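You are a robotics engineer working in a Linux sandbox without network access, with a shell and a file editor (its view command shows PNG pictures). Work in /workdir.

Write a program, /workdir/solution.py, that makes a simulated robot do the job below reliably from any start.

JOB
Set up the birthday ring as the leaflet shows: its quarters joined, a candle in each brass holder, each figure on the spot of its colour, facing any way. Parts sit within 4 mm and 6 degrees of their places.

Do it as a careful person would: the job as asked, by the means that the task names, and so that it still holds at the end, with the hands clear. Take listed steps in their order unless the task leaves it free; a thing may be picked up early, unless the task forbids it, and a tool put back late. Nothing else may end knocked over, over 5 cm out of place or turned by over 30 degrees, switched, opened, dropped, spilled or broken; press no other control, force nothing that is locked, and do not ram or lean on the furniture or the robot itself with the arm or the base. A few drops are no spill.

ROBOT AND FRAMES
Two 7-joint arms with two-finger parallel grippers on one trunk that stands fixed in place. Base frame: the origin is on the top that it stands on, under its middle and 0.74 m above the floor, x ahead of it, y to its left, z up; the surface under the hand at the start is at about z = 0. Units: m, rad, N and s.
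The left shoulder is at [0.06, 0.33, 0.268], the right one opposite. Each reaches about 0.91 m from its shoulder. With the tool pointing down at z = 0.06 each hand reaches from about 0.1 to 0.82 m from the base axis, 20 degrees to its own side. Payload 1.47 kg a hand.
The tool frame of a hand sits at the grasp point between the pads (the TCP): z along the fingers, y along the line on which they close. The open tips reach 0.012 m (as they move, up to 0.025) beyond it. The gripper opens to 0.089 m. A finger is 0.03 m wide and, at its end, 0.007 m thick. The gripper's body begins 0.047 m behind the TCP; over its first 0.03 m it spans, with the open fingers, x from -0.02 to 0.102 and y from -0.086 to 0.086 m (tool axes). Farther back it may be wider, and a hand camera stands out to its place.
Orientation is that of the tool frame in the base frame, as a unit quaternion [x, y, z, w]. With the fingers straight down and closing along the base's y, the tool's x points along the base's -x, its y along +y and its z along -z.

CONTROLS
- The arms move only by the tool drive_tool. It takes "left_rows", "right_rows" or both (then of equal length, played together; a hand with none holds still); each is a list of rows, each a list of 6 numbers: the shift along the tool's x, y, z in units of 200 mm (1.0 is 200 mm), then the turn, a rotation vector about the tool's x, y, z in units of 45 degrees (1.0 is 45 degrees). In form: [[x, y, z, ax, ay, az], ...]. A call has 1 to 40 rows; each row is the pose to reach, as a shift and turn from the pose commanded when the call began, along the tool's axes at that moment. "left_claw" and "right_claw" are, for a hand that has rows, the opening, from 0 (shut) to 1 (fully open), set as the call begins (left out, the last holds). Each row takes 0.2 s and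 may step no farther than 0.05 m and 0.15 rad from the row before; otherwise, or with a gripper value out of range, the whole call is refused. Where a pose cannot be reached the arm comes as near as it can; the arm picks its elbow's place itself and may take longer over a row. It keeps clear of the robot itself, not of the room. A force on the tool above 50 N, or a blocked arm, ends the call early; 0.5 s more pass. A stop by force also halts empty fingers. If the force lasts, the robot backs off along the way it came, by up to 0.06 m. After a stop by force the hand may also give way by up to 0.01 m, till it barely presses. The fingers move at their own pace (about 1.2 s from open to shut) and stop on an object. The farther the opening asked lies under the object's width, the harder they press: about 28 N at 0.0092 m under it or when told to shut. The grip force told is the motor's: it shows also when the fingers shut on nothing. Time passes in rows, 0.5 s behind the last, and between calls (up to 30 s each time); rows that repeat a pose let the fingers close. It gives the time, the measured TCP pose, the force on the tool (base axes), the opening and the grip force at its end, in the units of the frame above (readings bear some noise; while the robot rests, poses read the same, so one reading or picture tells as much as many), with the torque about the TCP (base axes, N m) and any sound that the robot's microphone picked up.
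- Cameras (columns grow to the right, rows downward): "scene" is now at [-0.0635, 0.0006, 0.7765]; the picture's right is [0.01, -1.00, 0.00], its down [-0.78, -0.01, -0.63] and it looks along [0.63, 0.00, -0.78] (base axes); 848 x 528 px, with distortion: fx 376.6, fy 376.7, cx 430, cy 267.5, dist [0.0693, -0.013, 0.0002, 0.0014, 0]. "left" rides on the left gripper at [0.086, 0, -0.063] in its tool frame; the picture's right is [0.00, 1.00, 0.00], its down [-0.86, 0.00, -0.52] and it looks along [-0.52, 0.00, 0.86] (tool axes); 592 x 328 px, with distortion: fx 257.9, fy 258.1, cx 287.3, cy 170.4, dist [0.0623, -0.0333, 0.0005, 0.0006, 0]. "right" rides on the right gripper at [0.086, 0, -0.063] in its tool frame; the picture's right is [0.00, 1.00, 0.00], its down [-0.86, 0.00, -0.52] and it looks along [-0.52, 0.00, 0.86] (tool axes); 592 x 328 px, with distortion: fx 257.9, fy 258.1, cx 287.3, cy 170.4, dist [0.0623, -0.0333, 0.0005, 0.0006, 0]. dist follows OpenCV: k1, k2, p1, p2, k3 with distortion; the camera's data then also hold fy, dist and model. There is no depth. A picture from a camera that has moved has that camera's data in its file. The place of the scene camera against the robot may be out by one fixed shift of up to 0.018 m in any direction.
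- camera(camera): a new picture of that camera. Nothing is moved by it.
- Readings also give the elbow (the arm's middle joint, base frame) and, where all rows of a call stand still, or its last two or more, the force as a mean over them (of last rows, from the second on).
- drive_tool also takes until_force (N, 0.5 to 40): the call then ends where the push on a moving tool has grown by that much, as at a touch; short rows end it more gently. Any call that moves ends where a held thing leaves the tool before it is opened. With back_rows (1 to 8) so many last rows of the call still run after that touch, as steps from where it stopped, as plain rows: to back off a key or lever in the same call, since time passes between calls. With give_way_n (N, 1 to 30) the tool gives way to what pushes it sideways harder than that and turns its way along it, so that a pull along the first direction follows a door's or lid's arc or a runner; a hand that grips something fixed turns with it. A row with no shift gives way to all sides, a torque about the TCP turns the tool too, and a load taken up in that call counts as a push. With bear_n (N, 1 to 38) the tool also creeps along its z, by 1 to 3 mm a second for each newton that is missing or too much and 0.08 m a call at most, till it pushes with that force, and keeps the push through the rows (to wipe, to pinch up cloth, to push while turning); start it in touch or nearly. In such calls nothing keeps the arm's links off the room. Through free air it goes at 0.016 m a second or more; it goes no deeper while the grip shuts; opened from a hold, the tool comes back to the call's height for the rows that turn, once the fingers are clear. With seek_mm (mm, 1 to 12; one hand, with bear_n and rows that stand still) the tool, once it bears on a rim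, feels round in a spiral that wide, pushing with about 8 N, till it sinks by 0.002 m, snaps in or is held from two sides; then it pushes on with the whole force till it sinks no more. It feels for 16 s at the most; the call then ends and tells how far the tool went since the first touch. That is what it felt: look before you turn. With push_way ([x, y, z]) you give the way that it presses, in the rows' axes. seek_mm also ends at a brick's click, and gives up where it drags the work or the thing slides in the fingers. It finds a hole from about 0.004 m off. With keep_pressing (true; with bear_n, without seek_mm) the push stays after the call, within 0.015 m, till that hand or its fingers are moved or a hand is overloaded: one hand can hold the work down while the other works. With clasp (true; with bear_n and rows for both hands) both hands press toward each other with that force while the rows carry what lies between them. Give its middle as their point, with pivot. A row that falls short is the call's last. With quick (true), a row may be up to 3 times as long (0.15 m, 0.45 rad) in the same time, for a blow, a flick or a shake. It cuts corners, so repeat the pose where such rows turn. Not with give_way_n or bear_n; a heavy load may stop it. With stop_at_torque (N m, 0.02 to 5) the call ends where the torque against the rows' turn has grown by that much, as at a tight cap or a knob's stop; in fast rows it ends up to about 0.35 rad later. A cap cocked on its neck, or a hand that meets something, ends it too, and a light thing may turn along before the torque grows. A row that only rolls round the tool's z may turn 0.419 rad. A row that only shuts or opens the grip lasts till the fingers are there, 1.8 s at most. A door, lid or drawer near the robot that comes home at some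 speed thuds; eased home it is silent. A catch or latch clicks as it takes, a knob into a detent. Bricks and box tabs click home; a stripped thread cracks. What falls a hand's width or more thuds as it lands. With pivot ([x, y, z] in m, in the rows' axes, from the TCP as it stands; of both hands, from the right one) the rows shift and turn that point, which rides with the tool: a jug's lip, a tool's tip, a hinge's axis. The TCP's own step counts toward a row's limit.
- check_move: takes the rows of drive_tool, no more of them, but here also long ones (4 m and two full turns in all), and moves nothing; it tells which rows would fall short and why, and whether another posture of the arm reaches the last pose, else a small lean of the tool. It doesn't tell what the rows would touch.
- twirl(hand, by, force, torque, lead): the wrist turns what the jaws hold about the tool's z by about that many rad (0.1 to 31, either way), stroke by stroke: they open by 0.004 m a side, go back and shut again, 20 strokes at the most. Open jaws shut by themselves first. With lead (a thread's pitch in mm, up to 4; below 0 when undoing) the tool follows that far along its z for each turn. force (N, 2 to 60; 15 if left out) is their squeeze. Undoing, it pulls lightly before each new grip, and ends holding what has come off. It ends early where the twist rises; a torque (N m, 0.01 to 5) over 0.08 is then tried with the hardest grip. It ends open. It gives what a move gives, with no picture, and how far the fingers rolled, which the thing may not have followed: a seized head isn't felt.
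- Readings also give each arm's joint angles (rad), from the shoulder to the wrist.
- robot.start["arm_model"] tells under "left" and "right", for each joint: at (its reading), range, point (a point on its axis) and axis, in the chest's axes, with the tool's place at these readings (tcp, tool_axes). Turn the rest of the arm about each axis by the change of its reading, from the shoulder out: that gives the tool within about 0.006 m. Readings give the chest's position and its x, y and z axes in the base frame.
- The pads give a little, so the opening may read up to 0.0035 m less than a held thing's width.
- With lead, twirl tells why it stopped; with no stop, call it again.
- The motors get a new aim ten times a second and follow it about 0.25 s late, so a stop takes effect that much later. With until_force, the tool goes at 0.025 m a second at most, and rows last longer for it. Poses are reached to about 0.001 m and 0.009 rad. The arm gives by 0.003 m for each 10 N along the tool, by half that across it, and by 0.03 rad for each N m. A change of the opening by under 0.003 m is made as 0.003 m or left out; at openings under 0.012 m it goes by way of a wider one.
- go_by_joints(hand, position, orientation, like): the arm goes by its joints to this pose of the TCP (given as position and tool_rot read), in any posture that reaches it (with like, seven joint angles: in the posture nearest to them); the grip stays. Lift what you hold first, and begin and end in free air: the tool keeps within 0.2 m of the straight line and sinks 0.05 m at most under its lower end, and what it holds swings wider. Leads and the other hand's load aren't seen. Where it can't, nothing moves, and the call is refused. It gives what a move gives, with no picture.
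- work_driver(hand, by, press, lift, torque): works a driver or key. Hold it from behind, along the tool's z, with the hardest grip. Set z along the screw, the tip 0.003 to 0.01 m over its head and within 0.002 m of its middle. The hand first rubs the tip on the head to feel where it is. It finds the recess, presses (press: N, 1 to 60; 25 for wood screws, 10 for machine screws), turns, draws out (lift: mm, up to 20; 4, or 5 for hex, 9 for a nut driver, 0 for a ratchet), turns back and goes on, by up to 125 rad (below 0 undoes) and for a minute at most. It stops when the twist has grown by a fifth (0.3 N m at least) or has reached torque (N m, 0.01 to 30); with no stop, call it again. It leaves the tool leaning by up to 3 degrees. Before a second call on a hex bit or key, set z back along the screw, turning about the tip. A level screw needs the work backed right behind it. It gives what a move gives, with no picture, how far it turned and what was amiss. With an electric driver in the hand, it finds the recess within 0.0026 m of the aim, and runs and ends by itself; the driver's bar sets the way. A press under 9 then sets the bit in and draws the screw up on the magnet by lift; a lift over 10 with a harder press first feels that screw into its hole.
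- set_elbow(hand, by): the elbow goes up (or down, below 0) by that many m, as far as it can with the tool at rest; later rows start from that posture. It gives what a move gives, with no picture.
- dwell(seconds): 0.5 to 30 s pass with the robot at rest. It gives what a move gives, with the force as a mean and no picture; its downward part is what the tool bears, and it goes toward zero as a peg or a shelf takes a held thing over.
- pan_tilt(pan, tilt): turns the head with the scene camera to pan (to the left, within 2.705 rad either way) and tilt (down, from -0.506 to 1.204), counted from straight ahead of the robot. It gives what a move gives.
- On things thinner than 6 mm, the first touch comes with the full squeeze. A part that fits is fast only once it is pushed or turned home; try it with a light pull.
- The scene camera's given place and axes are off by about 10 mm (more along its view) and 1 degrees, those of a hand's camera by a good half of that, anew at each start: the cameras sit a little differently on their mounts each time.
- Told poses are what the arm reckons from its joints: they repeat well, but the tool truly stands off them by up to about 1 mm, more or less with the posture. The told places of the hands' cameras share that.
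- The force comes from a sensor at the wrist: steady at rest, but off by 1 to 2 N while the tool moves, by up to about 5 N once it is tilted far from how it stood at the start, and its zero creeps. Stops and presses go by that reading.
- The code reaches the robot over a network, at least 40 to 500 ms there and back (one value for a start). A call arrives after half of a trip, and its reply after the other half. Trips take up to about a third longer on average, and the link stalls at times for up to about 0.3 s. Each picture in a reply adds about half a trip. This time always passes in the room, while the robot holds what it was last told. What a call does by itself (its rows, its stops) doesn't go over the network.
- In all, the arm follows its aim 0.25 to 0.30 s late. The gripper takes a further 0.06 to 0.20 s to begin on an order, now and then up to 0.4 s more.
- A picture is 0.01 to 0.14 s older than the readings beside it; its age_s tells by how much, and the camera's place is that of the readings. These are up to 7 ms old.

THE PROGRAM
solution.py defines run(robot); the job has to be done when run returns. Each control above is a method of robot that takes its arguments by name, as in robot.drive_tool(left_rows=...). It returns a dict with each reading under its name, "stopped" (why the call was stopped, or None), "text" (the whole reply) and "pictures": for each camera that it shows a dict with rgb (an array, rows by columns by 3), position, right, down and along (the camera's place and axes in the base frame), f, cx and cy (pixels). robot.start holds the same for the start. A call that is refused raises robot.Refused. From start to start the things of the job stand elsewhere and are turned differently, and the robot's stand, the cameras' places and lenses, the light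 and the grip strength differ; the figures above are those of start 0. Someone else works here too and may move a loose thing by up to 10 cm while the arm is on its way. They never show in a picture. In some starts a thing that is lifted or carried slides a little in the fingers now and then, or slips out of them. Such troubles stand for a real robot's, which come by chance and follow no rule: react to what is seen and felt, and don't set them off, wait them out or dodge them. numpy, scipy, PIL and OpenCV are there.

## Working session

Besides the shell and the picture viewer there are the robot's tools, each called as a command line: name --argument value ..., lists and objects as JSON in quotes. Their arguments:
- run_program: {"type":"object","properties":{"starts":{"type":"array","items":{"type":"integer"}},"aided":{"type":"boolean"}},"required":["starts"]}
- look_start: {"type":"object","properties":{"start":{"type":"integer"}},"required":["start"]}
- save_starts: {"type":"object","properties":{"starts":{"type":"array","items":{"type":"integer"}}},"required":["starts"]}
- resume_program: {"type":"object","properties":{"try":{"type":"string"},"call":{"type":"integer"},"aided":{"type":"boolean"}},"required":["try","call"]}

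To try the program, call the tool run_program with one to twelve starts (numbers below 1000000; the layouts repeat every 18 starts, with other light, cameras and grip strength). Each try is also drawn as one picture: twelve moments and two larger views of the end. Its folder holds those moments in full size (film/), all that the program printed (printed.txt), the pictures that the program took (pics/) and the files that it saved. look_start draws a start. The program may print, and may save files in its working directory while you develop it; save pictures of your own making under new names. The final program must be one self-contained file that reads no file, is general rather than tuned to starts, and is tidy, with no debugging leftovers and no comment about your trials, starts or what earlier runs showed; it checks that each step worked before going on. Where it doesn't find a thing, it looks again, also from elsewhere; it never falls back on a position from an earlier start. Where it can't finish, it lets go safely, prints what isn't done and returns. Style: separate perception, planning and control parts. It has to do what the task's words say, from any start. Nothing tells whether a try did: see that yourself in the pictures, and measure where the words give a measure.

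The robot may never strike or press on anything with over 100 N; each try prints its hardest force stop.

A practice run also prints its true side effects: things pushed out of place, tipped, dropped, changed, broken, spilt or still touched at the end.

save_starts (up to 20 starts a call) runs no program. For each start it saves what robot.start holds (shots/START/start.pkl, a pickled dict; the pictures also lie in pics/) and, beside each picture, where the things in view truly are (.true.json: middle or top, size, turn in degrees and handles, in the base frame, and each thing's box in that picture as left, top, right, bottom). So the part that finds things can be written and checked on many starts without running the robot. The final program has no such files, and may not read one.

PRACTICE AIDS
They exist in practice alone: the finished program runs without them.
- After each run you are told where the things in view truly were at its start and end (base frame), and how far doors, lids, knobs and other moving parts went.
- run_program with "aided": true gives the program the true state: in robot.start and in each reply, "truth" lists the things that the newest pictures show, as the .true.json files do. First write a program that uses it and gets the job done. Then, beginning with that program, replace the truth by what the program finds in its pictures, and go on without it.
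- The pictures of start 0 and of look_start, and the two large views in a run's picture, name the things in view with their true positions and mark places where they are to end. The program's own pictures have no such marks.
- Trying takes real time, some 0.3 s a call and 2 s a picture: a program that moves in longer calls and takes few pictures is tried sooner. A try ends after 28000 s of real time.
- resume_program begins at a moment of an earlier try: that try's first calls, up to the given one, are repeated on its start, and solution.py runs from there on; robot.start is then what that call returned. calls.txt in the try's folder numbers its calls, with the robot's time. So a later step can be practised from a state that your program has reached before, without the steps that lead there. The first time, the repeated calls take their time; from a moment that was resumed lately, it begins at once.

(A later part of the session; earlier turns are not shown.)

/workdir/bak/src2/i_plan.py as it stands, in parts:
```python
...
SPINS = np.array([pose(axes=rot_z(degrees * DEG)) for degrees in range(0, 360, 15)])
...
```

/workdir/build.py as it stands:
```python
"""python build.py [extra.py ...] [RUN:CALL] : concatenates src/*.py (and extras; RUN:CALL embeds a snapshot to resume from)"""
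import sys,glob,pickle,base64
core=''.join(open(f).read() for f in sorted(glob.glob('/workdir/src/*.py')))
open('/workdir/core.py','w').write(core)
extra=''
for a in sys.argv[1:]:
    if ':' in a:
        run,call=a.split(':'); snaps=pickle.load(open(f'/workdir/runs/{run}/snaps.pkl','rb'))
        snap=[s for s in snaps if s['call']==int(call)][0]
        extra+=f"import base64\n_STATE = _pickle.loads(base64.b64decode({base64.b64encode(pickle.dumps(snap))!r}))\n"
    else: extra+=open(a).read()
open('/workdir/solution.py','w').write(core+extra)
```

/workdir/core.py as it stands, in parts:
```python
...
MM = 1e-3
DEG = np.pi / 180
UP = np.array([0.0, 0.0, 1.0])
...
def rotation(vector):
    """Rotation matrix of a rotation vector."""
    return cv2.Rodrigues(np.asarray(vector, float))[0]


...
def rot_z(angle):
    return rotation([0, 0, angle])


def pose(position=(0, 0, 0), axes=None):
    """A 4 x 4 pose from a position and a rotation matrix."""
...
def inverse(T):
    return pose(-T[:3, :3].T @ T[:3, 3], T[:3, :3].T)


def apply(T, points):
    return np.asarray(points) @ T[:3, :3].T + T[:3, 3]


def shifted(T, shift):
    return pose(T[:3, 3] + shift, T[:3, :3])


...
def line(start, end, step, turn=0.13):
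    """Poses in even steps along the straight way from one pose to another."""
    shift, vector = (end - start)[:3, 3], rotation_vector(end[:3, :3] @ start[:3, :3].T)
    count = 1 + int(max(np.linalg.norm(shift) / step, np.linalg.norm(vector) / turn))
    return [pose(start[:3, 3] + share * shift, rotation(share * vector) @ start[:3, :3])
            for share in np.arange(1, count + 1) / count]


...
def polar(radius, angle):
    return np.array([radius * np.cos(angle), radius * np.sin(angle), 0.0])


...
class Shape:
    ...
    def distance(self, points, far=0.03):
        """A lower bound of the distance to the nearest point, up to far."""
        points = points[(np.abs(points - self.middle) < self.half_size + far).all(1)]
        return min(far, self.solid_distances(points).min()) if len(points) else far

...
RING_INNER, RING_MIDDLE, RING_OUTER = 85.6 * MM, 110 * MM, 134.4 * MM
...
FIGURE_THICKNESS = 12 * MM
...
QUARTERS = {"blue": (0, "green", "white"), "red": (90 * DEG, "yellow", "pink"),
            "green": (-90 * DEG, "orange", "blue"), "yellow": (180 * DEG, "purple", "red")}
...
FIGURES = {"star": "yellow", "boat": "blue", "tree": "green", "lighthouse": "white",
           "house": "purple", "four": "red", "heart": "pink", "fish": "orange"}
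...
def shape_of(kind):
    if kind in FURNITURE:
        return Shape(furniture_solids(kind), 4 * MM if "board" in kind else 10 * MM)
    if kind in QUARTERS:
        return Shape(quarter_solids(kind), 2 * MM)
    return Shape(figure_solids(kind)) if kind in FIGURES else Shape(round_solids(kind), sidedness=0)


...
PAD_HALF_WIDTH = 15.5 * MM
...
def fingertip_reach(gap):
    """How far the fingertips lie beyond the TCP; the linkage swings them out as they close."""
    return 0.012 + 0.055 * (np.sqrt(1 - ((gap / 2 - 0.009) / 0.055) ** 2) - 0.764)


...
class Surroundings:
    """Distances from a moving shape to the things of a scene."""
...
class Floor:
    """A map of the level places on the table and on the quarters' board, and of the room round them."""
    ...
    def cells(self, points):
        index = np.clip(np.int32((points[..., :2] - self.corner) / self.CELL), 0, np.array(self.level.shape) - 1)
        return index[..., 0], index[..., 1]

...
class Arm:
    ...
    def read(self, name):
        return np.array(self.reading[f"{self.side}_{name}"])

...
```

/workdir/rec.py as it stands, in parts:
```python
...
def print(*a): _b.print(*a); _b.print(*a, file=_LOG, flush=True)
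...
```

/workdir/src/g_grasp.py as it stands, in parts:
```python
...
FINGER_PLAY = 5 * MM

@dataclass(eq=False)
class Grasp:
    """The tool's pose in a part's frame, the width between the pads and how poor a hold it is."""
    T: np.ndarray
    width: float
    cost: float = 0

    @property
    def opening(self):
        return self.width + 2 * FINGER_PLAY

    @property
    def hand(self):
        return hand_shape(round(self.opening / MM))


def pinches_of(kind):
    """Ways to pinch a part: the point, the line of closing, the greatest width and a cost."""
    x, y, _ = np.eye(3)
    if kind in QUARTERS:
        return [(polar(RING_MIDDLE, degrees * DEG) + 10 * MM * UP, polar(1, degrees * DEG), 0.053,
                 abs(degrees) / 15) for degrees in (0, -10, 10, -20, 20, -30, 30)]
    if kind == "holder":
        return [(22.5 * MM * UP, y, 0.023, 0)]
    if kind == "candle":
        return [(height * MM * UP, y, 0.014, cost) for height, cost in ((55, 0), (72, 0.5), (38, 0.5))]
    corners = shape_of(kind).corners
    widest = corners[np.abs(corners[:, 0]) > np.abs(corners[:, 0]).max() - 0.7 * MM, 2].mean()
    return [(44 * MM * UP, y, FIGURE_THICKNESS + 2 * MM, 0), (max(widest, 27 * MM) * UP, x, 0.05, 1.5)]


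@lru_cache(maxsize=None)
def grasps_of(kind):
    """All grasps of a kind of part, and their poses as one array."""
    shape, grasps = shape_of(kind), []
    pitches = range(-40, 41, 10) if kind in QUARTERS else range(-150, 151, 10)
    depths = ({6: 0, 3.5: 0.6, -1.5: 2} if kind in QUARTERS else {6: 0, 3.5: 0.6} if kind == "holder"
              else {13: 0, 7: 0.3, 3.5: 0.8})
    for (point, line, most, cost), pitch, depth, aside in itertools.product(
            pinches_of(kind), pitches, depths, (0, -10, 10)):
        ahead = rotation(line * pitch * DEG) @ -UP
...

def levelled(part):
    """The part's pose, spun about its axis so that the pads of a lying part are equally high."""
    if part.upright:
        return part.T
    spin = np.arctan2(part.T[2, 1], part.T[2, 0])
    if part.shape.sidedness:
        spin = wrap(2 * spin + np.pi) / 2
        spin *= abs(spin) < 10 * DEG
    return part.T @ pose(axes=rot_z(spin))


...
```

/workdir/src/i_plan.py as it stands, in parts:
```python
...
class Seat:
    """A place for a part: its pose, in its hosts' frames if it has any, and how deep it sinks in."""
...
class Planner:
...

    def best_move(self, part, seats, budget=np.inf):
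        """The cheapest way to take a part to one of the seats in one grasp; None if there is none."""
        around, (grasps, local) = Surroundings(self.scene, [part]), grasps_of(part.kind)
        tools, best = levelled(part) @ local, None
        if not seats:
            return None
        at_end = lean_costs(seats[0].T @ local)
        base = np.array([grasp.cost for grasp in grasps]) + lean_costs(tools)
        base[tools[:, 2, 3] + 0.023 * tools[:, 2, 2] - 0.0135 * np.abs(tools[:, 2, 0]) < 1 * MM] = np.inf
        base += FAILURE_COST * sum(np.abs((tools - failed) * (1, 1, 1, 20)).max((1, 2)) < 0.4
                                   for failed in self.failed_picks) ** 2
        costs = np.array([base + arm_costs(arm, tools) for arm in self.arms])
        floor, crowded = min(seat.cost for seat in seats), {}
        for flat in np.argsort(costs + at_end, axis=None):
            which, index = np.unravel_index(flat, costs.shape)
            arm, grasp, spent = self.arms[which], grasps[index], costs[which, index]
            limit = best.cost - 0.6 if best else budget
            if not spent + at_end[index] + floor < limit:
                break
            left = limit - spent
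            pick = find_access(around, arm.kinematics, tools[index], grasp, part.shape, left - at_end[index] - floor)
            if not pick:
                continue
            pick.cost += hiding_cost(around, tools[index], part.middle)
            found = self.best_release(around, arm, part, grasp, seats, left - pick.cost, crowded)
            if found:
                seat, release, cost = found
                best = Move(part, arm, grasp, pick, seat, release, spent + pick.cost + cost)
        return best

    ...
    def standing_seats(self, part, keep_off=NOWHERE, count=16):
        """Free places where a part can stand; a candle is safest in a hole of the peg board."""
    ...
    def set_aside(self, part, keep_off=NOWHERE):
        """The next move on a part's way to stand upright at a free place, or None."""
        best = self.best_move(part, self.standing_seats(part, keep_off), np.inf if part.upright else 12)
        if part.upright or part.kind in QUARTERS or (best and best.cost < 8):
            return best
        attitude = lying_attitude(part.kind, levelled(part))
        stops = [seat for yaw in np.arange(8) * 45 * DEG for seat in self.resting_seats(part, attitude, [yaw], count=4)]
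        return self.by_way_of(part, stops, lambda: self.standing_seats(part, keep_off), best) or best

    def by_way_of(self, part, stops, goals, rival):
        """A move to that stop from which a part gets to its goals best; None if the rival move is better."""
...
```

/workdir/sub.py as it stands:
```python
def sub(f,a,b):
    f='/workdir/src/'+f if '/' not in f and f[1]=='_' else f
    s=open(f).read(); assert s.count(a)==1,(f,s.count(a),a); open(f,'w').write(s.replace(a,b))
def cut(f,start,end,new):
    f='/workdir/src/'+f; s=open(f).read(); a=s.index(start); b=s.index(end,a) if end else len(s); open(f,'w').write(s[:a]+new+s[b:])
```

```bash
cd /workdir && cat v/h.txt | tail -3; grep -H "Trouble" runs/0{1,2,3}*/printed.txt | sed 's/.*Trouble: //' | sort | uniq -c | sort -rn; grep -H "slipped" runs/*/printed.txt | sed 's/runs.//;s/.printed.txt:Trouble: the//;s/ slipped.*//' | tr '\n' ';'; echo; grep -n "def fit_held" -A 45 src/*.py | cut -d- -f3-
```

```text
65 110 STUCK 0 holder [0.628 0.161 0.01 ] yaw-164 boat:22 holder:17 peg board:0 6s
66 125 STUCK 0 holder [0.719 0.372 0.01 ] yaw-97 peg board:8 5s
86 125 STUCK 0 holder [0.597 0.109 0.01 ] yaw-42 blue*:6 5s
     21 there is no free way for the left hand.
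     11 the fingers met something beside the holder.
     10 the holder is not where it was.
     10 something is in the way above the holder.
      9 the green does not go in.
      8 something is in the way above the blue.
      7 the fingers did not close on the holder as they should.
      7 something is in the way above the candle.
      6 the holder slipped out of the fingers.
      5 the star is not where it was.
      4 the left hand was stopped on its way.
      4 the house is not where it was.
      4 the candle is not where it was.
      4 the blue slipped out of the fingers.
      3 the holder has shifted too far in the fingers.
      3 the green slipped out of the fingers.
      3 the candle does not sit in the fingers as it should.
      3 the blue is not where it was.
      2 the yellow is not where it was.
      2 the tree is not where it was.
      2 the red slipped out of the fingers.
      2 the red is not where it was.
      2 the heart slipped out of the fingers.
      2 the fish is not where it was.
      2 the boat is not where it was.
      2 the boat has shifted too far in the fingers.
      2 something is in the way above the tree.
      2 something is in the way above the lighthouse.
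      2 something is in the way above the heart.
      1 the tree does not sit in the fingers as it should.
      1 the tree does not go in.
      1 the right hand was stopped on its way.
      1 the house does not sit in the fingers as it should.
      1 the holder does not sit in the fingers as it should.
      1 the holder does not go in.
      1 the heart is not where it was.
      1 the green is not where it was.
      1 the green has shifted too far in the fingers.
      1 the fish slipped out of the fingers.
      1 the fingers met something beside the red.
      1 the fingers met something beside the blue.
      1 the fingers did not close on the tree as they should.
      1 the fingers did not close on the house as they should.
      1 the fingers did not close on the candle as they should.
      1 something is in the way above the green.
011_start14 holder;011_start14 holder;011_start17 green;016_start38 blue;016_start38 blue;016_start38 blue;019_start54 green;022_start52 holder;024_start80 heart;025_start98 heart;025_start98 red;025_start98 holder;025_start98 fish;026_start113 blue;026_start123 red;031_start134 green;031_start137 holder;031_start141 holder;
src/d_view.py:305:def fit_held(view, shape, held, slack, occluders):
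    """A held part's pose in the tool frame, or None.

    One picture hardly tells a shift along its line of sight, so the part is taken
    to have sunk or turned in the fingers only where it clearly is not as expected;
    slack tells how far it may have sunk.
    """
    closing = view.tool[:3, 1]
    level = unit(np.cross(closing, UP))
    pinch = pose(apply(view.tool, (0, 0, 0.018)), np.c_[level, closing, np.cross(level, closing)])
    expected = view.tool @ held

    def fit(start, aside, sink, turn):
        T = fit_pose([view], shape, start, (aside, 0.5 * MM, sink, 0.7 * DEG, turn, 1 * DEG),
                     pinch, occluders, (8, 5, 3, 2, 1.5))
        return agreement([view], shape, T, occluders), T, *difference(expected, T, pinch[:3, 3])

    score, T, shift, _ = fit(expected, 0.9 * MM, 0.4 * MM, 0.6 * DEG)
    if slack:
        score -= 0.06 * max(0, shift / MM - 1.5)
    if slack and score < 0.72:
        for share, degrees in itertools.product((0, 0.3, 0.6, 1), (0, -9, 9, -22, 22)):
            start = shifted(turned(expected, closing * degrees * DEG, pinch[:3, 3]), -share * slack * UP)
            other_score, other, shift, turn = fit(start, 0.1 * MM, slack / 4, 4 * DEG if degrees else 0.6 * DEG)
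            other_score -= 0.03 + 0.002 * shift / MM + 0.003 * turn / DEG + 0.03 * bool(degrees)
            if other_score > score:
                score, T = other_score, other
    return inverse(view.tool) @ T if score > 0.34 else None
```

```bash
cd /workdir && python - <<'E'
from sub import sub
s=open('src/g_grasp.py').read()
a=s.index('def pinches_of'); b=s.index('def levelled')
new='''@dataclass
class Pinch:
    """A way to pinch a part: where, along which line, up to which width and at what cost.

    The hand may come at any of the pitches about the line, in degrees, and its tips may
    pass the point by any of the depths, in mm, each of which has a cost of its own.
    """
    point: np.ndarray
    line: np.ndarray
    width: float
    cost: float
    depths: dict
    pitches: tuple = range(-150, 151, 10)


def pinches_of(kind):
    """The pinches of a kind of part; those by the peg and from end to end free one that lies against a wall."""
    x, y, z = np.eye(3)
    if kind in QUARTERS:
        return [Pinch(polar(RING_MIDDLE, degrees * DEG) + 10 * MM * z, polar(1, degrees * DEG), 0.053,
                      abs(degrees) / 15, {6: 0, 3.5: 0.6, -1.5: 2}, range(-40, 41, 10))
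                for degrees in (0, -10, 10, -20, 20, -30, 30)]
    deep, across = {13: 0, 7: 0.3, 3.5: 0.8}, (-110, -100, -90, -80, -70, 70, 80, 90, 100, 110)
    if kind == "candle":
        return [Pinch(height * MM * z, y, 0.014, cost, deep) for height, cost in ((55, 0), (72, 0.5), (38, 0.5), (10, 3))]
    shape = shape_of(kind)
    last_resorts = [Pinch(6 * MM * z, x if shape.sidedness else y, 0.016, 3, {3.5: 0}, across),
                    Pinch(shape.middle[2] * z, z, 0.077, 3, {3.5: 0, 0: 0.5}, across if shape.sidedness else (0,))]
    if kind == "holder":
        return [Pinch(22.5 * MM * z, y, 0.023, 0, {6: 0, 3.5: 0.6}), *last_resorts]
    widest = shape.corners[np.abs(shape.corners[:, 0]) > np.abs(shape.corners[:, 0]).max() - 0.7 * MM, 2].mean()
    return [Pinch(44 * MM * z, y, FIGURE_THICKNESS + 2 * MM, 0, deep),
            Pinch(max(widest, 27 * MM) * z, x, 0.05, 1.5, deep), *last_resorts]


@lru_cache(maxsize=None)
def grasps_of(kind):
    """All grasps of a kind of part, and their poses as one array."""
    shape, grasps = shape_of(kind), []
    for pinch in pinches_of(kind):
        for pitch, depth, aside in itertools.product(pinch.pitches, pinch.depths, (0, -10, 10)):
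            ahead = rotation(pinch.line * pitch * DEG) @ (polar(1, 0) if pinch.line[2] else -UP)
            axes = np.c_[np.cross(pinch.line, ahead), pinch.line, ahead]
            local = (shape.edge_points - pinch.point) @ axes + np.array([aside, 0, -depth]) * MM
            between = local[(np.abs(local[:, 0]) < PAD_HALF_WIDTH) & (np.abs(local[:, 2] + 0.0195) < 0.0195), 1]
            if len(between) == 0 or np.ptp(between) > pinch.width or (aside and kind in QUARTERS):
                continue
            width, middle = np.ptp(between), (between.min() + between.max()) / 2
            origin = pinch.point + axes @ (-aside * MM, middle, depth * MM - fingertip_reach(width))
            cost = pinch.cost + pinch.depths[depth] + 0.06 * abs(aside)
            for flip in (0, np.pi) if shape.sidedness or pinch.line[2] else (0,):
                grasp = Grasp(pose(origin, axes @ rot_z(flip)), width, cost)
                if grasp.hand.distance(apply(inverse(grasp.T), shape.probes)) > 2 * MM:
                    grasps += [Grasp(pose(axes=rot_z(spin * DEG)) @ grasp.T, width, cost)
                               for spin in range(0, 1 if shape.sidedness else 360, 15)]
    return grasps, np.array([grasp.T for grasp in grasps])


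'''
open('src/g_grasp.py','w').write(s[:a]+new+s[b:])
E
python build.py; cat > t51.py <<'E'
from dv import *
for k in ('blue','holder','candle',*FIGURES):
    t=time.time(); g,_=grasps_of(k); import collections
    print(k,len(g),collections.Counter((round(x.width*1000),x.cost>=3) for x in g if x.cost>=3),round(time.time()-t,1))
E
python t51.py
export OMP_NUM_THREADS=1 OPENBLAS_NUM_THREADS=1
(timeout 500 python t50.py 0,6,7,9,11,18,28,37,41,55,56,65,66,86 0 holder v > v/h.txt 2>&1 &) ; timeout 500 python t50.py 0,2,7,11,12,30,31,34,35,36,37,42,53 0 figure v > v/f.txt 2>&1; sleep 60; cat v/h.txt v/f.txt
```

```text
blue 306 Counter({(51, True): 26, (50, True): 18, (52, True): 16}) 0.3
holder 4992 Counter({(29, True): 288, (15, True): 192, (16, True): 48}) 0.2
candle 25392 Counter({(12, True): 5472}) 0.7
star 1100 Counter({(66, True): 120, (15, True): 12}) 0.3
boat 1100 Counter({(71, True): 120, (15, True): 12}) 0.4
tree 1100 Counter({(71, True): 120, (15, True): 12}) 0.3
lighthouse 1100 Counter({(75, True): 120, (15, True): 12}) 0.4
house 1100 Counter({(61, True): 120, (15, True): 12}) 0.3
four 1100 Counter({(71, True): 120, (15, True): 12}) 0.3
heart 1100 Counter({(60, True): 120, (15, True): 12}) 0.3
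fish 1100 Counter({(53, True): 120, (15, True): 12}) 0.3
     holder     l c10.8 (g4.1 p0.4 r0.1) w29 [0.638 0.428 0.036] az-82 lean20 -> [0.477 0.006 0.036] az-2 lean20 tilt77  out[  0. -32.  88.]
     holder     l c4.2 (g0.0 p0.1 r0.1) w21 [ 0.48  -0.013  0.03 ] az-90 lean17 -> [ 0.472 -0.206  0.041] az-60 lean60 tilt0  out
     holder     r c1.1 (g0.0 p0.0 r0.2) w21 [ 0.48 -0.22  0.05] az15 lean0 -> [0.592 0.024 0.047] az30 lean0 FINAL  out
0 123 ok 3 holder [0.633 0.424 0.01 ] yaw-170 tree:22 counter:29 peg board:8 5s
     holder     l c9.7 (g3.6 p0.9 r0.1) w15 [0.586 0.134 0.029] az-8 lean3 -> [ 0.48  -0.019  0.029] az-90 lean3 tilt77  out
     holder     r c4.1 (g0.0 p0.1 r0.0) w21 [0.48  0.013 0.03 ] az90 lean17 -> [ 0.466 -0.228  0.041] az30 lean60 tilt0  out
     holder     r c1.1 (g0.0 p0.0 r0.3) w21 [ 0.48 -0.22  0.05] az15 lean0 -> [0.488 0.111 0.048] az76 lean0 FINAL  out
6 114 ok 3 holder [0.567 0.137 0.01 ] yaw172 blue*:27 red*:8 peg board:19 6s
7 125 STUCK 0 holder [0.534 0.058 0.01 ] yaw116 blue*:1 red*:10 7s
     holder     l c11.4 (g3.5 p1.8 r0.2) w29 [0.726 0.402 0.034] az38 lean20 -> [0.472 0.001 0.034] az-47 lean20 tilt77  out[-38. -34.  75.]
     holder     r c4.0 (g0.0 p0.1 r0.0) w21 [0.489 0.009 0.03 ] az45 lean17 -> [ 0.466 -0.228  0.041] az30 lean60 tilt0  out
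     holder     r c1.1 (g0.0 p0.0 r0.3) w21 [ 0.48 -0.22  0.05] az15 lean0 -> [0.488 0.111 0.047] az76 lean0 FINAL  out
9 114 ok 3 holder [0.727 0.41  0.01 ] yaw130 peg board:11 6s
11 109 STUCK 0 holder [0.659 0.376 0.01 ] yaw-81 holder:22 peg board:1 6s
     holder     l c9.7 (g3.6 p0.5 r0.2) w29 [0.57  0.13  0.031] az50 lean13 -> [ 0.484 -0.01   0.031] az-45 lean13 tilt77  out
     holder     r c3.9 (g0.0 p0.1 r0.0) w21 [0.489 0.009 0.03 ] az45 lean17 -> [ 0.524 -0.224  0.041] az15 lean60 tilt0  out
     holder     r c1.1 (g0.0 p0.0 r0.3) w21 [ 0.54 -0.22  0.05] az15 lean0 -> [0.593 0.025 0.048] az30 lean0 FINAL  out
18 123 ok 3 holder [0.56  0.125 0.01 ] yaw140 blue*:4 red*:5 peg board:24 5s
28 119 STUCK 0 holder [0.593 0.426 0.01 ] yaw135 counter:17 peg board:8 5s
37 109 STUCK 0 holder [0.541 0.144 0.01 ] yaw-61 blue*:3 peg board:8 7s
41 119 STUCK 0 holder [0.536 0.068 0.01 ] yaw4 blue*:6 red*:0 5s
55 125 STUCK 0 holder [0.562 0.016 0.01 ] yaw74 blue*:5 green*:22 holder*:21 6s
56 113 STUCK 0 holder [0.441 0.422 0.01 ] yaw38 counter:20 peg board:5 5s
65 110 STUCK 0 holder [0.628 0.161 0.01 ] yaw-164 boat:22 holder:17 peg board:0 5s
     holder     l c10.0 (g3.6 p0.2 r0.2) w29 [0.729 0.375 0.031] az-7 lean13 -> [0.51  0.005 0.031] az-0 lean13 tilt77  out[-49. -14.  75.]
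     holder     l c4.1 (g0.0 p0.1 r0.1) w21 [ 0.5   -0.013  0.03 ] az-90 lean17 -> [ 0.492 -0.206  0.041] az-60 lean60 tilt0  out
     holder     r c1.1 (g0.0 p0.0 r0.3) w21 [ 0.5  -0.22  0.05] az15 lean0 -> [ 0.402 -0.057  0.048] az45 lean0 FINAL  out
66 125 ok 3 holder [0.719 0.372 0.01 ] yaw-97 peg board:8 5s
     holder     l c9.7 (g3.6 p0.2 r0.2) w29 [0.601 0.119 0.031] az48 lean13 -> [0.51  0.005 0.031] az-0 lean13 tilt77  out
     holder     l c4.1 (g0.0 p0.1 r0.1) w21 [ 0.5   -0.013  0.03 ] az-90 lean17 -> [ 0.492 -0.206  0.041] az-60 lean60 tilt0  out
     holder     r c0.9 (g0.0 p0.0 r0.1) w21 [ 0.5  -0.22  0.05] az15 lean0 -> [0.592 0.054 0.047] az30 lean0 FINAL  out
86 125 ok 3 holder [0.597 0.109 0.01 ] yaw-42 blue*:6 5s
holder 8 of 14 7,11,28,37,41,55,56,65 79s
     four       l c11.7 (g3.0 p0.0 r0.0) w71 [0.724 0.246 0.024] az-1 lean5 -> [ 0.48  -0.001  0.024] az-180 lean5 tilt95  out[-51.  -0.  75.]
     four       r c7.0 (g2.4 p0.2 r0.0) w36 [ 0.48  -0.005  0.029] az90 lean45 -> [ 0.514 -0.206  0.048] az45 lean50 tilt0  out
     four       r c0.9 (g0.0 p0.0 r0.0) w12 [ 0.5   -0.22   0.065] az-45 lean0 -> [ 0.409 -0.082  0.062] az30 lean0 FINAL  out
0 123 ok 3 four [0.724 0.245 0.009] yaw89 peg board:8 3s
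2 123 STUCK 0 tree [0.536 0.423 0.009] yaw-22 counter:17 peg board:3 5s
     four       r c14.6 (g3.0 p3.1 r0.0) w71 [0.478 0.144 0.024] az96 lean5 -> [ 0.5   -0.001  0.024] az-0 lean5 tilt95  out
     four       r c7.2 (g2.4 p0.1 r0.2) w36 [ 0.5   -0.005  0.029] az90 lean45 -> [ 0.514 -0.206  0.048] az45 lean50 tilt0  out
     four       r c0.9 (g0.0 p0.0 r0.0) w12 [ 0.5   -0.22   0.065] az-45 lean0 -> [ 0.442 -0.098  0.062] az30 lean0 FINAL  out
7 125 ok 3 four [0.477 0.144 0.009] yaw6 blue*:18 red*:3 star*:9 holder*:26 candle:19 peg board:5 3s
     boat       l c11.5 (g3.0 p0.0 r0.0) w71 [0.608 0.073 0.024] az25 lean5 -> [0.46  0.019 0.024] az-0 lean5 tilt95  out
     boat       r c7.1 (g2.4 p0.1 r0.0) w40 [0.46  0.021 0.029] az90 lean45 -> [ 0.574 -0.254  0.042] az-45 lean50 tilt0  out
     boat       r c0.9 (g0.0 p0.0 r0.0) w12 [ 0.56  -0.24   0.065] az45 lean0 -> [ 0.564 -0.011  0.062] az31 lean0 FINAL  out
11 109 ok 3 boat [0.608 0.075 0.009] yaw-65 blue*:5 3s
12 119 STUCK 0 lighthouse [0.529 0.063 0.009] yaw151 blue*:5 red*:5 star*:19 holder*:18 5s
     boat       r c12.1 (g3.6 p0.1 r0.0) w15 [0.512 0.029 0.034] az28 lean5 -> [ 0.423 -0.28   0.043] az0 lean5 tilt95  out
     boat       r c7.2 (g2.4 p0.7 r0.0) w40 [ 0.459 -0.28   0.038] az0 lean45 -> [ 0.481 -0.245  0.042] az15 lean50 tilt0  out
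     boat       r c1.0 (g0.0 p0.0 r0.0) w12 [ 0.5   -0.24   0.065] az-75 lean0 -> [ 0.564 -0.011  0.062] az31 lean0 FINAL  out
30 109 ok 3 boat [0.546 0.047 0.009] yaw28 blue*:3 green*:8 holder*:11 3s
31 117 STUCK 0 fish [0.514 0.044 0.01 ] yaw166 blue*:4 red*:14 star*:26 tree*:28 lighthouse*:25 holder*:13 4s
     star       r c12.4 (g3.6 p0.0 r0.0) w15 [0.492 0.031 0.034] az47 lean5 -> [ 0.505 -0.3    0.043] az-0 lean5 tilt95  out
     star       r c7.7 (g2.9 p0.5 r0.0) w39 [ 0.562 -0.3    0.039] az-0 lean35 -> [ 0.518 -0.306  0.062] az15 lean60 tilt0  out
     star       r c1.0 (g0.0 p0.0 r0.0) w12 [ 0.54  -0.3    0.065] az-75 lean0 -> [0.503 0.112 0.062] az45 lean0 FINAL  out
34 108 ok 3 star [0.516 0.057 0.01 ] yaw47 blue*:1 red*:2 holder*:26 2s
     tree       l c13.6 (g3.6 p1.5 r0.0) w71 [0.45  0.067 0.024] az-89 lean5 -> [0.466 0.012 0.024] az-45 lean5 tilt95  out
     tree       r c7.3 (g2.4 p0.1 r0.4) w37 [0.462 0.022 0.029] az45 lean45 -> [ 0.574 -0.254  0.039] az-45 lean50 tilt0  out
     tree       r c0.9 (g0.0 p0.0 r0.0) w12 [ 0.56  -0.24   0.065] az45 lean0 -> [0.564 0.046 0.062] az30 lean0 FINAL  out
35 109 ok 3 tree [0.452 0.077 0.009] yaw-179 blue*:4 red*:7 star*:21 holder*:22 6s
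     boat       l c12.8 (g3.6 p0.8 r0.0) w15 [0.594 0.12  0.032] az4 lean5 -> [0.509 0.029 0.032] az45 lean5 tilt95  out
     boat       r c7.1 (g2.4 p0.3 r0.0) w40 [0.481 0.001 0.029] az45 lean45 -> [ 0.514 -0.226  0.042] az45 lean50 tilt0  out
     boat       r c0.9 (g0.0 p0.0 r0.0) w12 [ 0.5   -0.24   0.065] az-45 lean0 -> [ 0.591 -0.031  0.062] az30 lean0 FINAL  out
36 113 ok 3 boat [0.553 0.117 0.009] yaw-176 blue*:2 red*:6 star*:20 heart:27 holder*:8 peg board:29 2s
37 109 STUCK 0 four [0.486 0.097 0.009] yaw29 blue*:3 red*:7 star*:25 lighthouse*:-0 holder*:8 4s
     heart      r c12.6 (g3.0 p0.4 r0.3) w60 [ 0.641 -0.105  0.027] az94 lean5 -> [ 0.521 -0.239  0.036] az-45 lean5 tilt95  out[-51.  -0.  75.]
     heart      r c7.7 (g2.9 p0.5 r0.0) w38 [ 0.536 -0.224  0.04 ] az45 lean35 -> [ 0.498 -0.246  0.061] az15 lean60 tilt0  out
     heart      r c1.0 (g0.0 p0.0 r0.0) w12 [ 0.52  -0.24   0.065] az-75 lean0 -> [0.351 0.044 0.062] az45 lean0 FINAL  out
42 109 ok 3 heart [ 0.642 -0.105  0.01 ] yaw-176 quarter board:2 3s
53 122 STUCK 0 star [0.478 0.06  0.01 ] yaw25 blue*:15 red*:2 yellow*:27 holder*:17 2s
figure 5 of 13 2,12,31,37,53 46s
```

```bash
cd /workdir && cp src/g_grasp.py bak/g_grasp_pinches.py && cp bak/src12/g_grasp.py src/g_grasp.py && python - <<'E'
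from sub import sub
sub('g_grasp.py','''def levelled(part):''','''@lru_cache(maxsize=None)
def presses_of(kind):
    """Grasps of no width, whose fingertips only bear on a lying part to drag it, and their poses as one array."""
    shape, grasps = shape_of(kind), []
    line, length = np.eye(3)[0 if shape.sidedness else 1], 2 * shape.middle[2]
    for height, pitch in itertools.product(np.arange(-4 * MM, length + 6 * MM, 6 * MM), range(70, 111, 10)):
        ahead = rotation(line * pitch * DEG) @ -UP
        axes = np.c_[np.cross(line, ahead), line, ahead]
        local = (shape.edge_points - height * UP) @ axes
        under = local[(np.abs(local[:, 0]) < PAD_HALF_WIDTH - 5 * MM) & (np.abs(local[:, 1]) > FINGER_PLAY), 2]
        if len(under):
            T = pose(height * UP + ahead * (under.min() + 2 * MM - fingertip_reach(2 * FINGER_PLAY)), axes)
            grasps += [Grasp(spin @ T @ flip, 0, abs(height / length - 0.6) + abs(pitch - 90) / 40)
                       for spin in SPINS[::12 if shape.sidedness else 1] for flip in SPINS[::12]]
    return grasps, np.array([grasp.T for grasp in grasps])


def levelled(part):''')
sub('i_plan.py','''    def best_move(self, part, seats, budget=np.inf):''','''    def best_move(self, part, seats, budget=np.inf, holds=grasps_of):''')
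sub('i_plan.py','''Surroundings(self.scene, [part]), grasps_of(part.kind)
        tools, best''','''Surroundings(self.scene, [part]), holds(part.kind)
        tools, best''')
sub('i_plan.py','''        return self.by_way_of(part, stops, lambda: self.standing_seats(part, keep_off), best) or best
''','''        return self.by_way_of(part, stops, lambda: self.standing_seats(part, keep_off), best) or best or self.drag(part)

    def drag(self, part):
        """A move that draws a lying part, round which the fingers find no room, towards the open; or None."""
        floor, outline, seats = Floor(self.scene, [part]), apply(part.T, part.shape.probes), []
        for length, angle in itertools.product((0.015, 0.03), np.arange(16) * 22.5 * DEG):
            first, half, last = (floor.room[floor.cells(outline + polar(share * length, angle))] for share in (0, 0.5, 1))
            if half.min() >= first.min() and last.min() > max(first.min() - MM, 0):
                cost = 150 * (0.05 - np.minimum(last, 0.05).mean())
                seats.append(Seat([(None, shifted(part.T, polar(length, angle)))], cost=cost))
        return self.best_move(part, seats, holds=presses_of)
''')
E
python build.py
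export OMP_NUM_THREADS=1 OPENBLAS_NUM_THREADS=1
(timeout 500 python t50.py 0,6,7,9,11,18,28,37,41,55,56,65,66,86 0 holder v > v/h.txt 2>&1 &) ; timeout 500 python t50.py 0,2,7,11,12,30,31,34,35,36,37,42,53 0 figure v > v/f.txt 2>&1; sleep 90; cat v/h.txt v/f.txt | grep -v FINAL
```

```text
0 123 STUCK 0 holder [0.633 0.424 0.01 ] yaw-170 tree:22 counter:29 peg board:8 5s
6 114 STUCK 0 holder [0.567 0.137 0.01 ] yaw172 blue*:27 red*:8 peg board:19 6s
7 125 STUCK 0 holder [0.534 0.058 0.01 ] yaw116 blue*:1 red*:10 6s
9 114 STUCK 0 holder [0.727 0.41  0.01 ] yaw130 peg board:11 6s
11 109 STUCK 0 holder [0.659 0.376 0.01 ] yaw-81 holder:22 peg board:1 6s
18 123 STUCK 0 holder [0.56  0.125 0.01 ] yaw140 blue*:4 red*:5 peg board:24 5s
28 119 STUCK 0 holder [0.593 0.426 0.01 ] yaw135 counter:17 peg board:8 6s
37 109 STUCK 0 holder [0.541 0.144 0.01 ] yaw-61 blue*:3 peg board:8 7s
41 119 STUCK 0 holder [0.536 0.068 0.01 ] yaw4 blue*:6 red*:0 5s
55 125 STUCK 0 holder [0.562 0.016 0.01 ] yaw74 blue*:5 green*:22 holder*:21 6s
56 113 STUCK 0 holder [0.441 0.422 0.01 ] yaw38 counter:20 peg board:5 5s
65 110 STUCK 0 holder [0.628 0.161 0.01 ] yaw-164 boat:22 holder:17 peg board:0 5s
66 125 STUCK 0 holder [0.719 0.372 0.01 ] yaw-97 peg board:8 5s
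86 125 STUCK 0 holder [0.597 0.109 0.01 ] yaw-42 blue*:6 5s
holder 14 of 14 0,6,7,9,11,18,28,37,41,55,56,65,66,86 77s
     four       l c5.4 (g0.0 p0.0 r0.0) w0 [0.725 0.256 0.037] az-91 lean5 -> [0.73  0.27  0.037] az-91 lean5 tilt95  out[-51.  -0.  75.]
     four       l c5.4 (g0.0 p0.0 r0.0) w0 [0.73  0.27  0.037] az-91 lean5 -> [0.73  0.3   0.037] az-91 lean5 tilt95  out[-51.  -0.  75.]
     four       l c5.4 (g0.0 p0.0 r0.0) w0 [0.73  0.3   0.037] az-91 lean5 -> [0.73  0.315 0.037] az-91 lean5 tilt95  out[-51.  -0.  75.]
     four       l c5.4 (g0.0 p0.0 r0.0) w0 [0.73  0.315 0.037] az-91 lean5 -> [0.73  0.3   0.037] az-91 lean5 tilt95  out[-51.  -0.  75.]
     four       l c5.4 (g0.0 p0.0 r0.0) w0 [0.73  0.3   0.037] az-91 lean5 -> [0.73  0.315 0.037] az-91 lean5 tilt95  out[-51.  -0.  75.]
     four       l c5.4 (g0.0 p0.0 r0.0) w0 [0.73  0.315 0.037] az-91 lean5 -> [0.73  0.3   0.037] az-91 lean5 tilt95  out[-51.  -0.  75.]
     four       l c5.4 (g0.0 p0.0 r0.0) w0 [0.73  0.3   0.037] az-91 lean5 -> [0.73  0.315 0.037] az-91 lean5 tilt95  out[-51.  -0.  75.]
0 123 STUCK 7 four [0.724 0.245 0.009] yaw89 peg board:8 16s
2 123 STUCK 0 tree [0.536 0.423 0.009] yaw-22 counter:17 peg board:3 5s
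7 125 STUCK 0 four [0.477 0.144 0.009] yaw6 blue*:18 red*:3 star*:9 holder*:26 candle:19 peg board:5 2s
     boat       l c1.4 (g0.0 p0.0 r0.0) w0 [0.613 0.065 0.037] az-65 lean5 -> [0.64  0.076 0.037] az-65 lean5 tilt95  out
     boat       l c10.7 (g1.8 p0.1 r0.1) w40 [0.634 0.09  0.027] az-65 lean5 -> [0.643 0.097 0.027] az135 lean5 tilt95  out[-51.  -0.  75.]
     boat       l c7.2 (g2.4 p0.1 r0.0) w40 [0.641 0.099 0.029] az-45 lean45 -> [ 0.421 -0.205  0.042] az-165 lean50 tilt0  out[-51.  -0.  75.] pick-roll0.59
11 109 ok 4 boat [0.608 0.075 0.009] yaw-65 blue*:5 6s
     lighthouse l c3.8 (g0.5 p1.0 r0.0) w0 [0.541 0.056 0.044] az-29 lean5 -> [0.52  0.035 0.044] az-29 lean5 tilt95  out
     lighthouse l c7.6 (g2.4 p0.1 r0.4) w24 [0.512 0.04  0.03 ] az-29 lean45 -> [ 0.483 -0.21   0.04 ] az150 lean50 tilt0  out
12 119 ok 3 lighthouse [0.529 0.063 0.009] yaw151 blue*:5 red*:5 star*:19 holder*:18 6s
30 109 STUCK 0 boat [0.546 0.047 0.009] yaw28 blue*:3 green*:8 holder*:11 3s
     fish       l c2.4 (g0.3 p0.3 r0.0) w0 [0.489 0.05  0.037] az-14 lean5 -> [0.468 0.029 0.037] az-14 lean5 tilt95  out
     fish       r c12.0 (g1.8 p0.2 r1.1) w40 [0.477 0.027 0.026] az-14 lean5 -> [ 0.564 -0.26   0.035] az0 lean5 tilt95  out
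     fish       r c7.7 (g2.4 p1.0 r0.0) w40 [ 0.561 -0.26   0.037] az0 lean45 -> [ 0.585 -0.241  0.053] az75 lean50 tilt0  out
31 117 ok 4 fish [0.514 0.044 0.01 ] yaw166 blue*:4 red*:14 star*:26 tree*:28 lighthouse*:25 holder*:13 7s
     star       r c1.5 (g0.1 p0.0 r0.0) w0 [0.517 0.058 0.038] az47 lean5 -> [0.506 0.03  0.038] az47 lean5 tilt95  out
     star       l c7.9 (g2.9 p0.2 r0.0) w39 [0.522 0.048 0.029] az-133 lean45 -> [ 0.479 -0.226  0.066] az-165 lean50 tilt0  out put-roll0.56
34 108 ok 3 star [0.516 0.057 0.01 ] yaw47 blue*:1 red*:2 holder*:26 2s
     tree       l c2.6 (g0.2 p0.6 r0.0) w0 [0.458 0.077 0.042] az1 lean5 -> [0.458 0.047 0.042] az1 lean5 tilt95  out
     tree       r c10.3 (g2.4 p3.4 r0.0) w37 [0.452 0.047 0.028] az1 lean55 -> [ 0.478 -0.195  0.043] az15 lean40 tilt0  out
35 109 ok 3 tree [0.452 0.077 0.009] yaw-179 blue*:4 red*:7 star*:21 holder*:22 11s
     boat       l c5.4 (g0.7 p0.1 r0.0) w0 [0.589 0.12  0.041] az4 lean5 -> [0.617 0.131 0.041] az4 lean5 tilt95  out
     boat       l c3.6 (g0.1 p0.4 r0.0) w0 [0.575 0.128 0.038] az4 lean5 -> [0.603 0.117 0.038] az4 lean5 tilt95  out
     boat       l c7.5 (g2.4 p0.3 r0.0) w40 [0.609 0.117 0.029] az4 lean45 -> [ 0.461 -0.235  0.042] az165 lean50 tilt0  out pick-roll-0.70
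36 113 ok 4 boat [0.553 0.117 0.009] yaw-176 blue*:2 red*:6 star*:20 heart:27 holder*:8 peg board:29 4s
37 109 STUCK 0 four [0.486 0.097 0.009] yaw29 blue*:3 red*:7 star*:25 lighthouse*:-0 holder*:8 4s
     heart      r c1.7 (g0.0 p0.0 r0.0) w0 [ 0.632 -0.105  0.038] az4 lean5 -> [ 0.632 -0.075  0.038] az4 lean5 tilt95  out[-51.  -0.  75.]
     heart      r c8.3 (g2.9 p0.7 r0.1) w38 [ 0.619 -0.076  0.031] az4 lean35 -> [ 0.571 -0.28   0.061] az-60 lean60 tilt0  out
42 109 ok 3 heart [ 0.642 -0.105  0.01 ] yaw-176 quarter board:2 6s
     star       r c2.5 (g0.1 p0.6 r0.0) w0 [0.479 0.06  0.038] az25 lean5 -> [0.49  0.032 0.038] az25 lean5 tilt95  out
     star       l c7.8 (g2.9 p0.3 r0.0) w39 [0.509 0.041 0.03 ] az25 lean35 -> [ 0.524 -0.204  0.062] az-45 lean60 tilt0  out
53 122 ok 3 star [0.478 0.06  0.01 ] yaw25 blue*:15 red*:2 yellow*:27 holder*:17 2s
figure 5 of 13 0,2,7,30,37 76s
```

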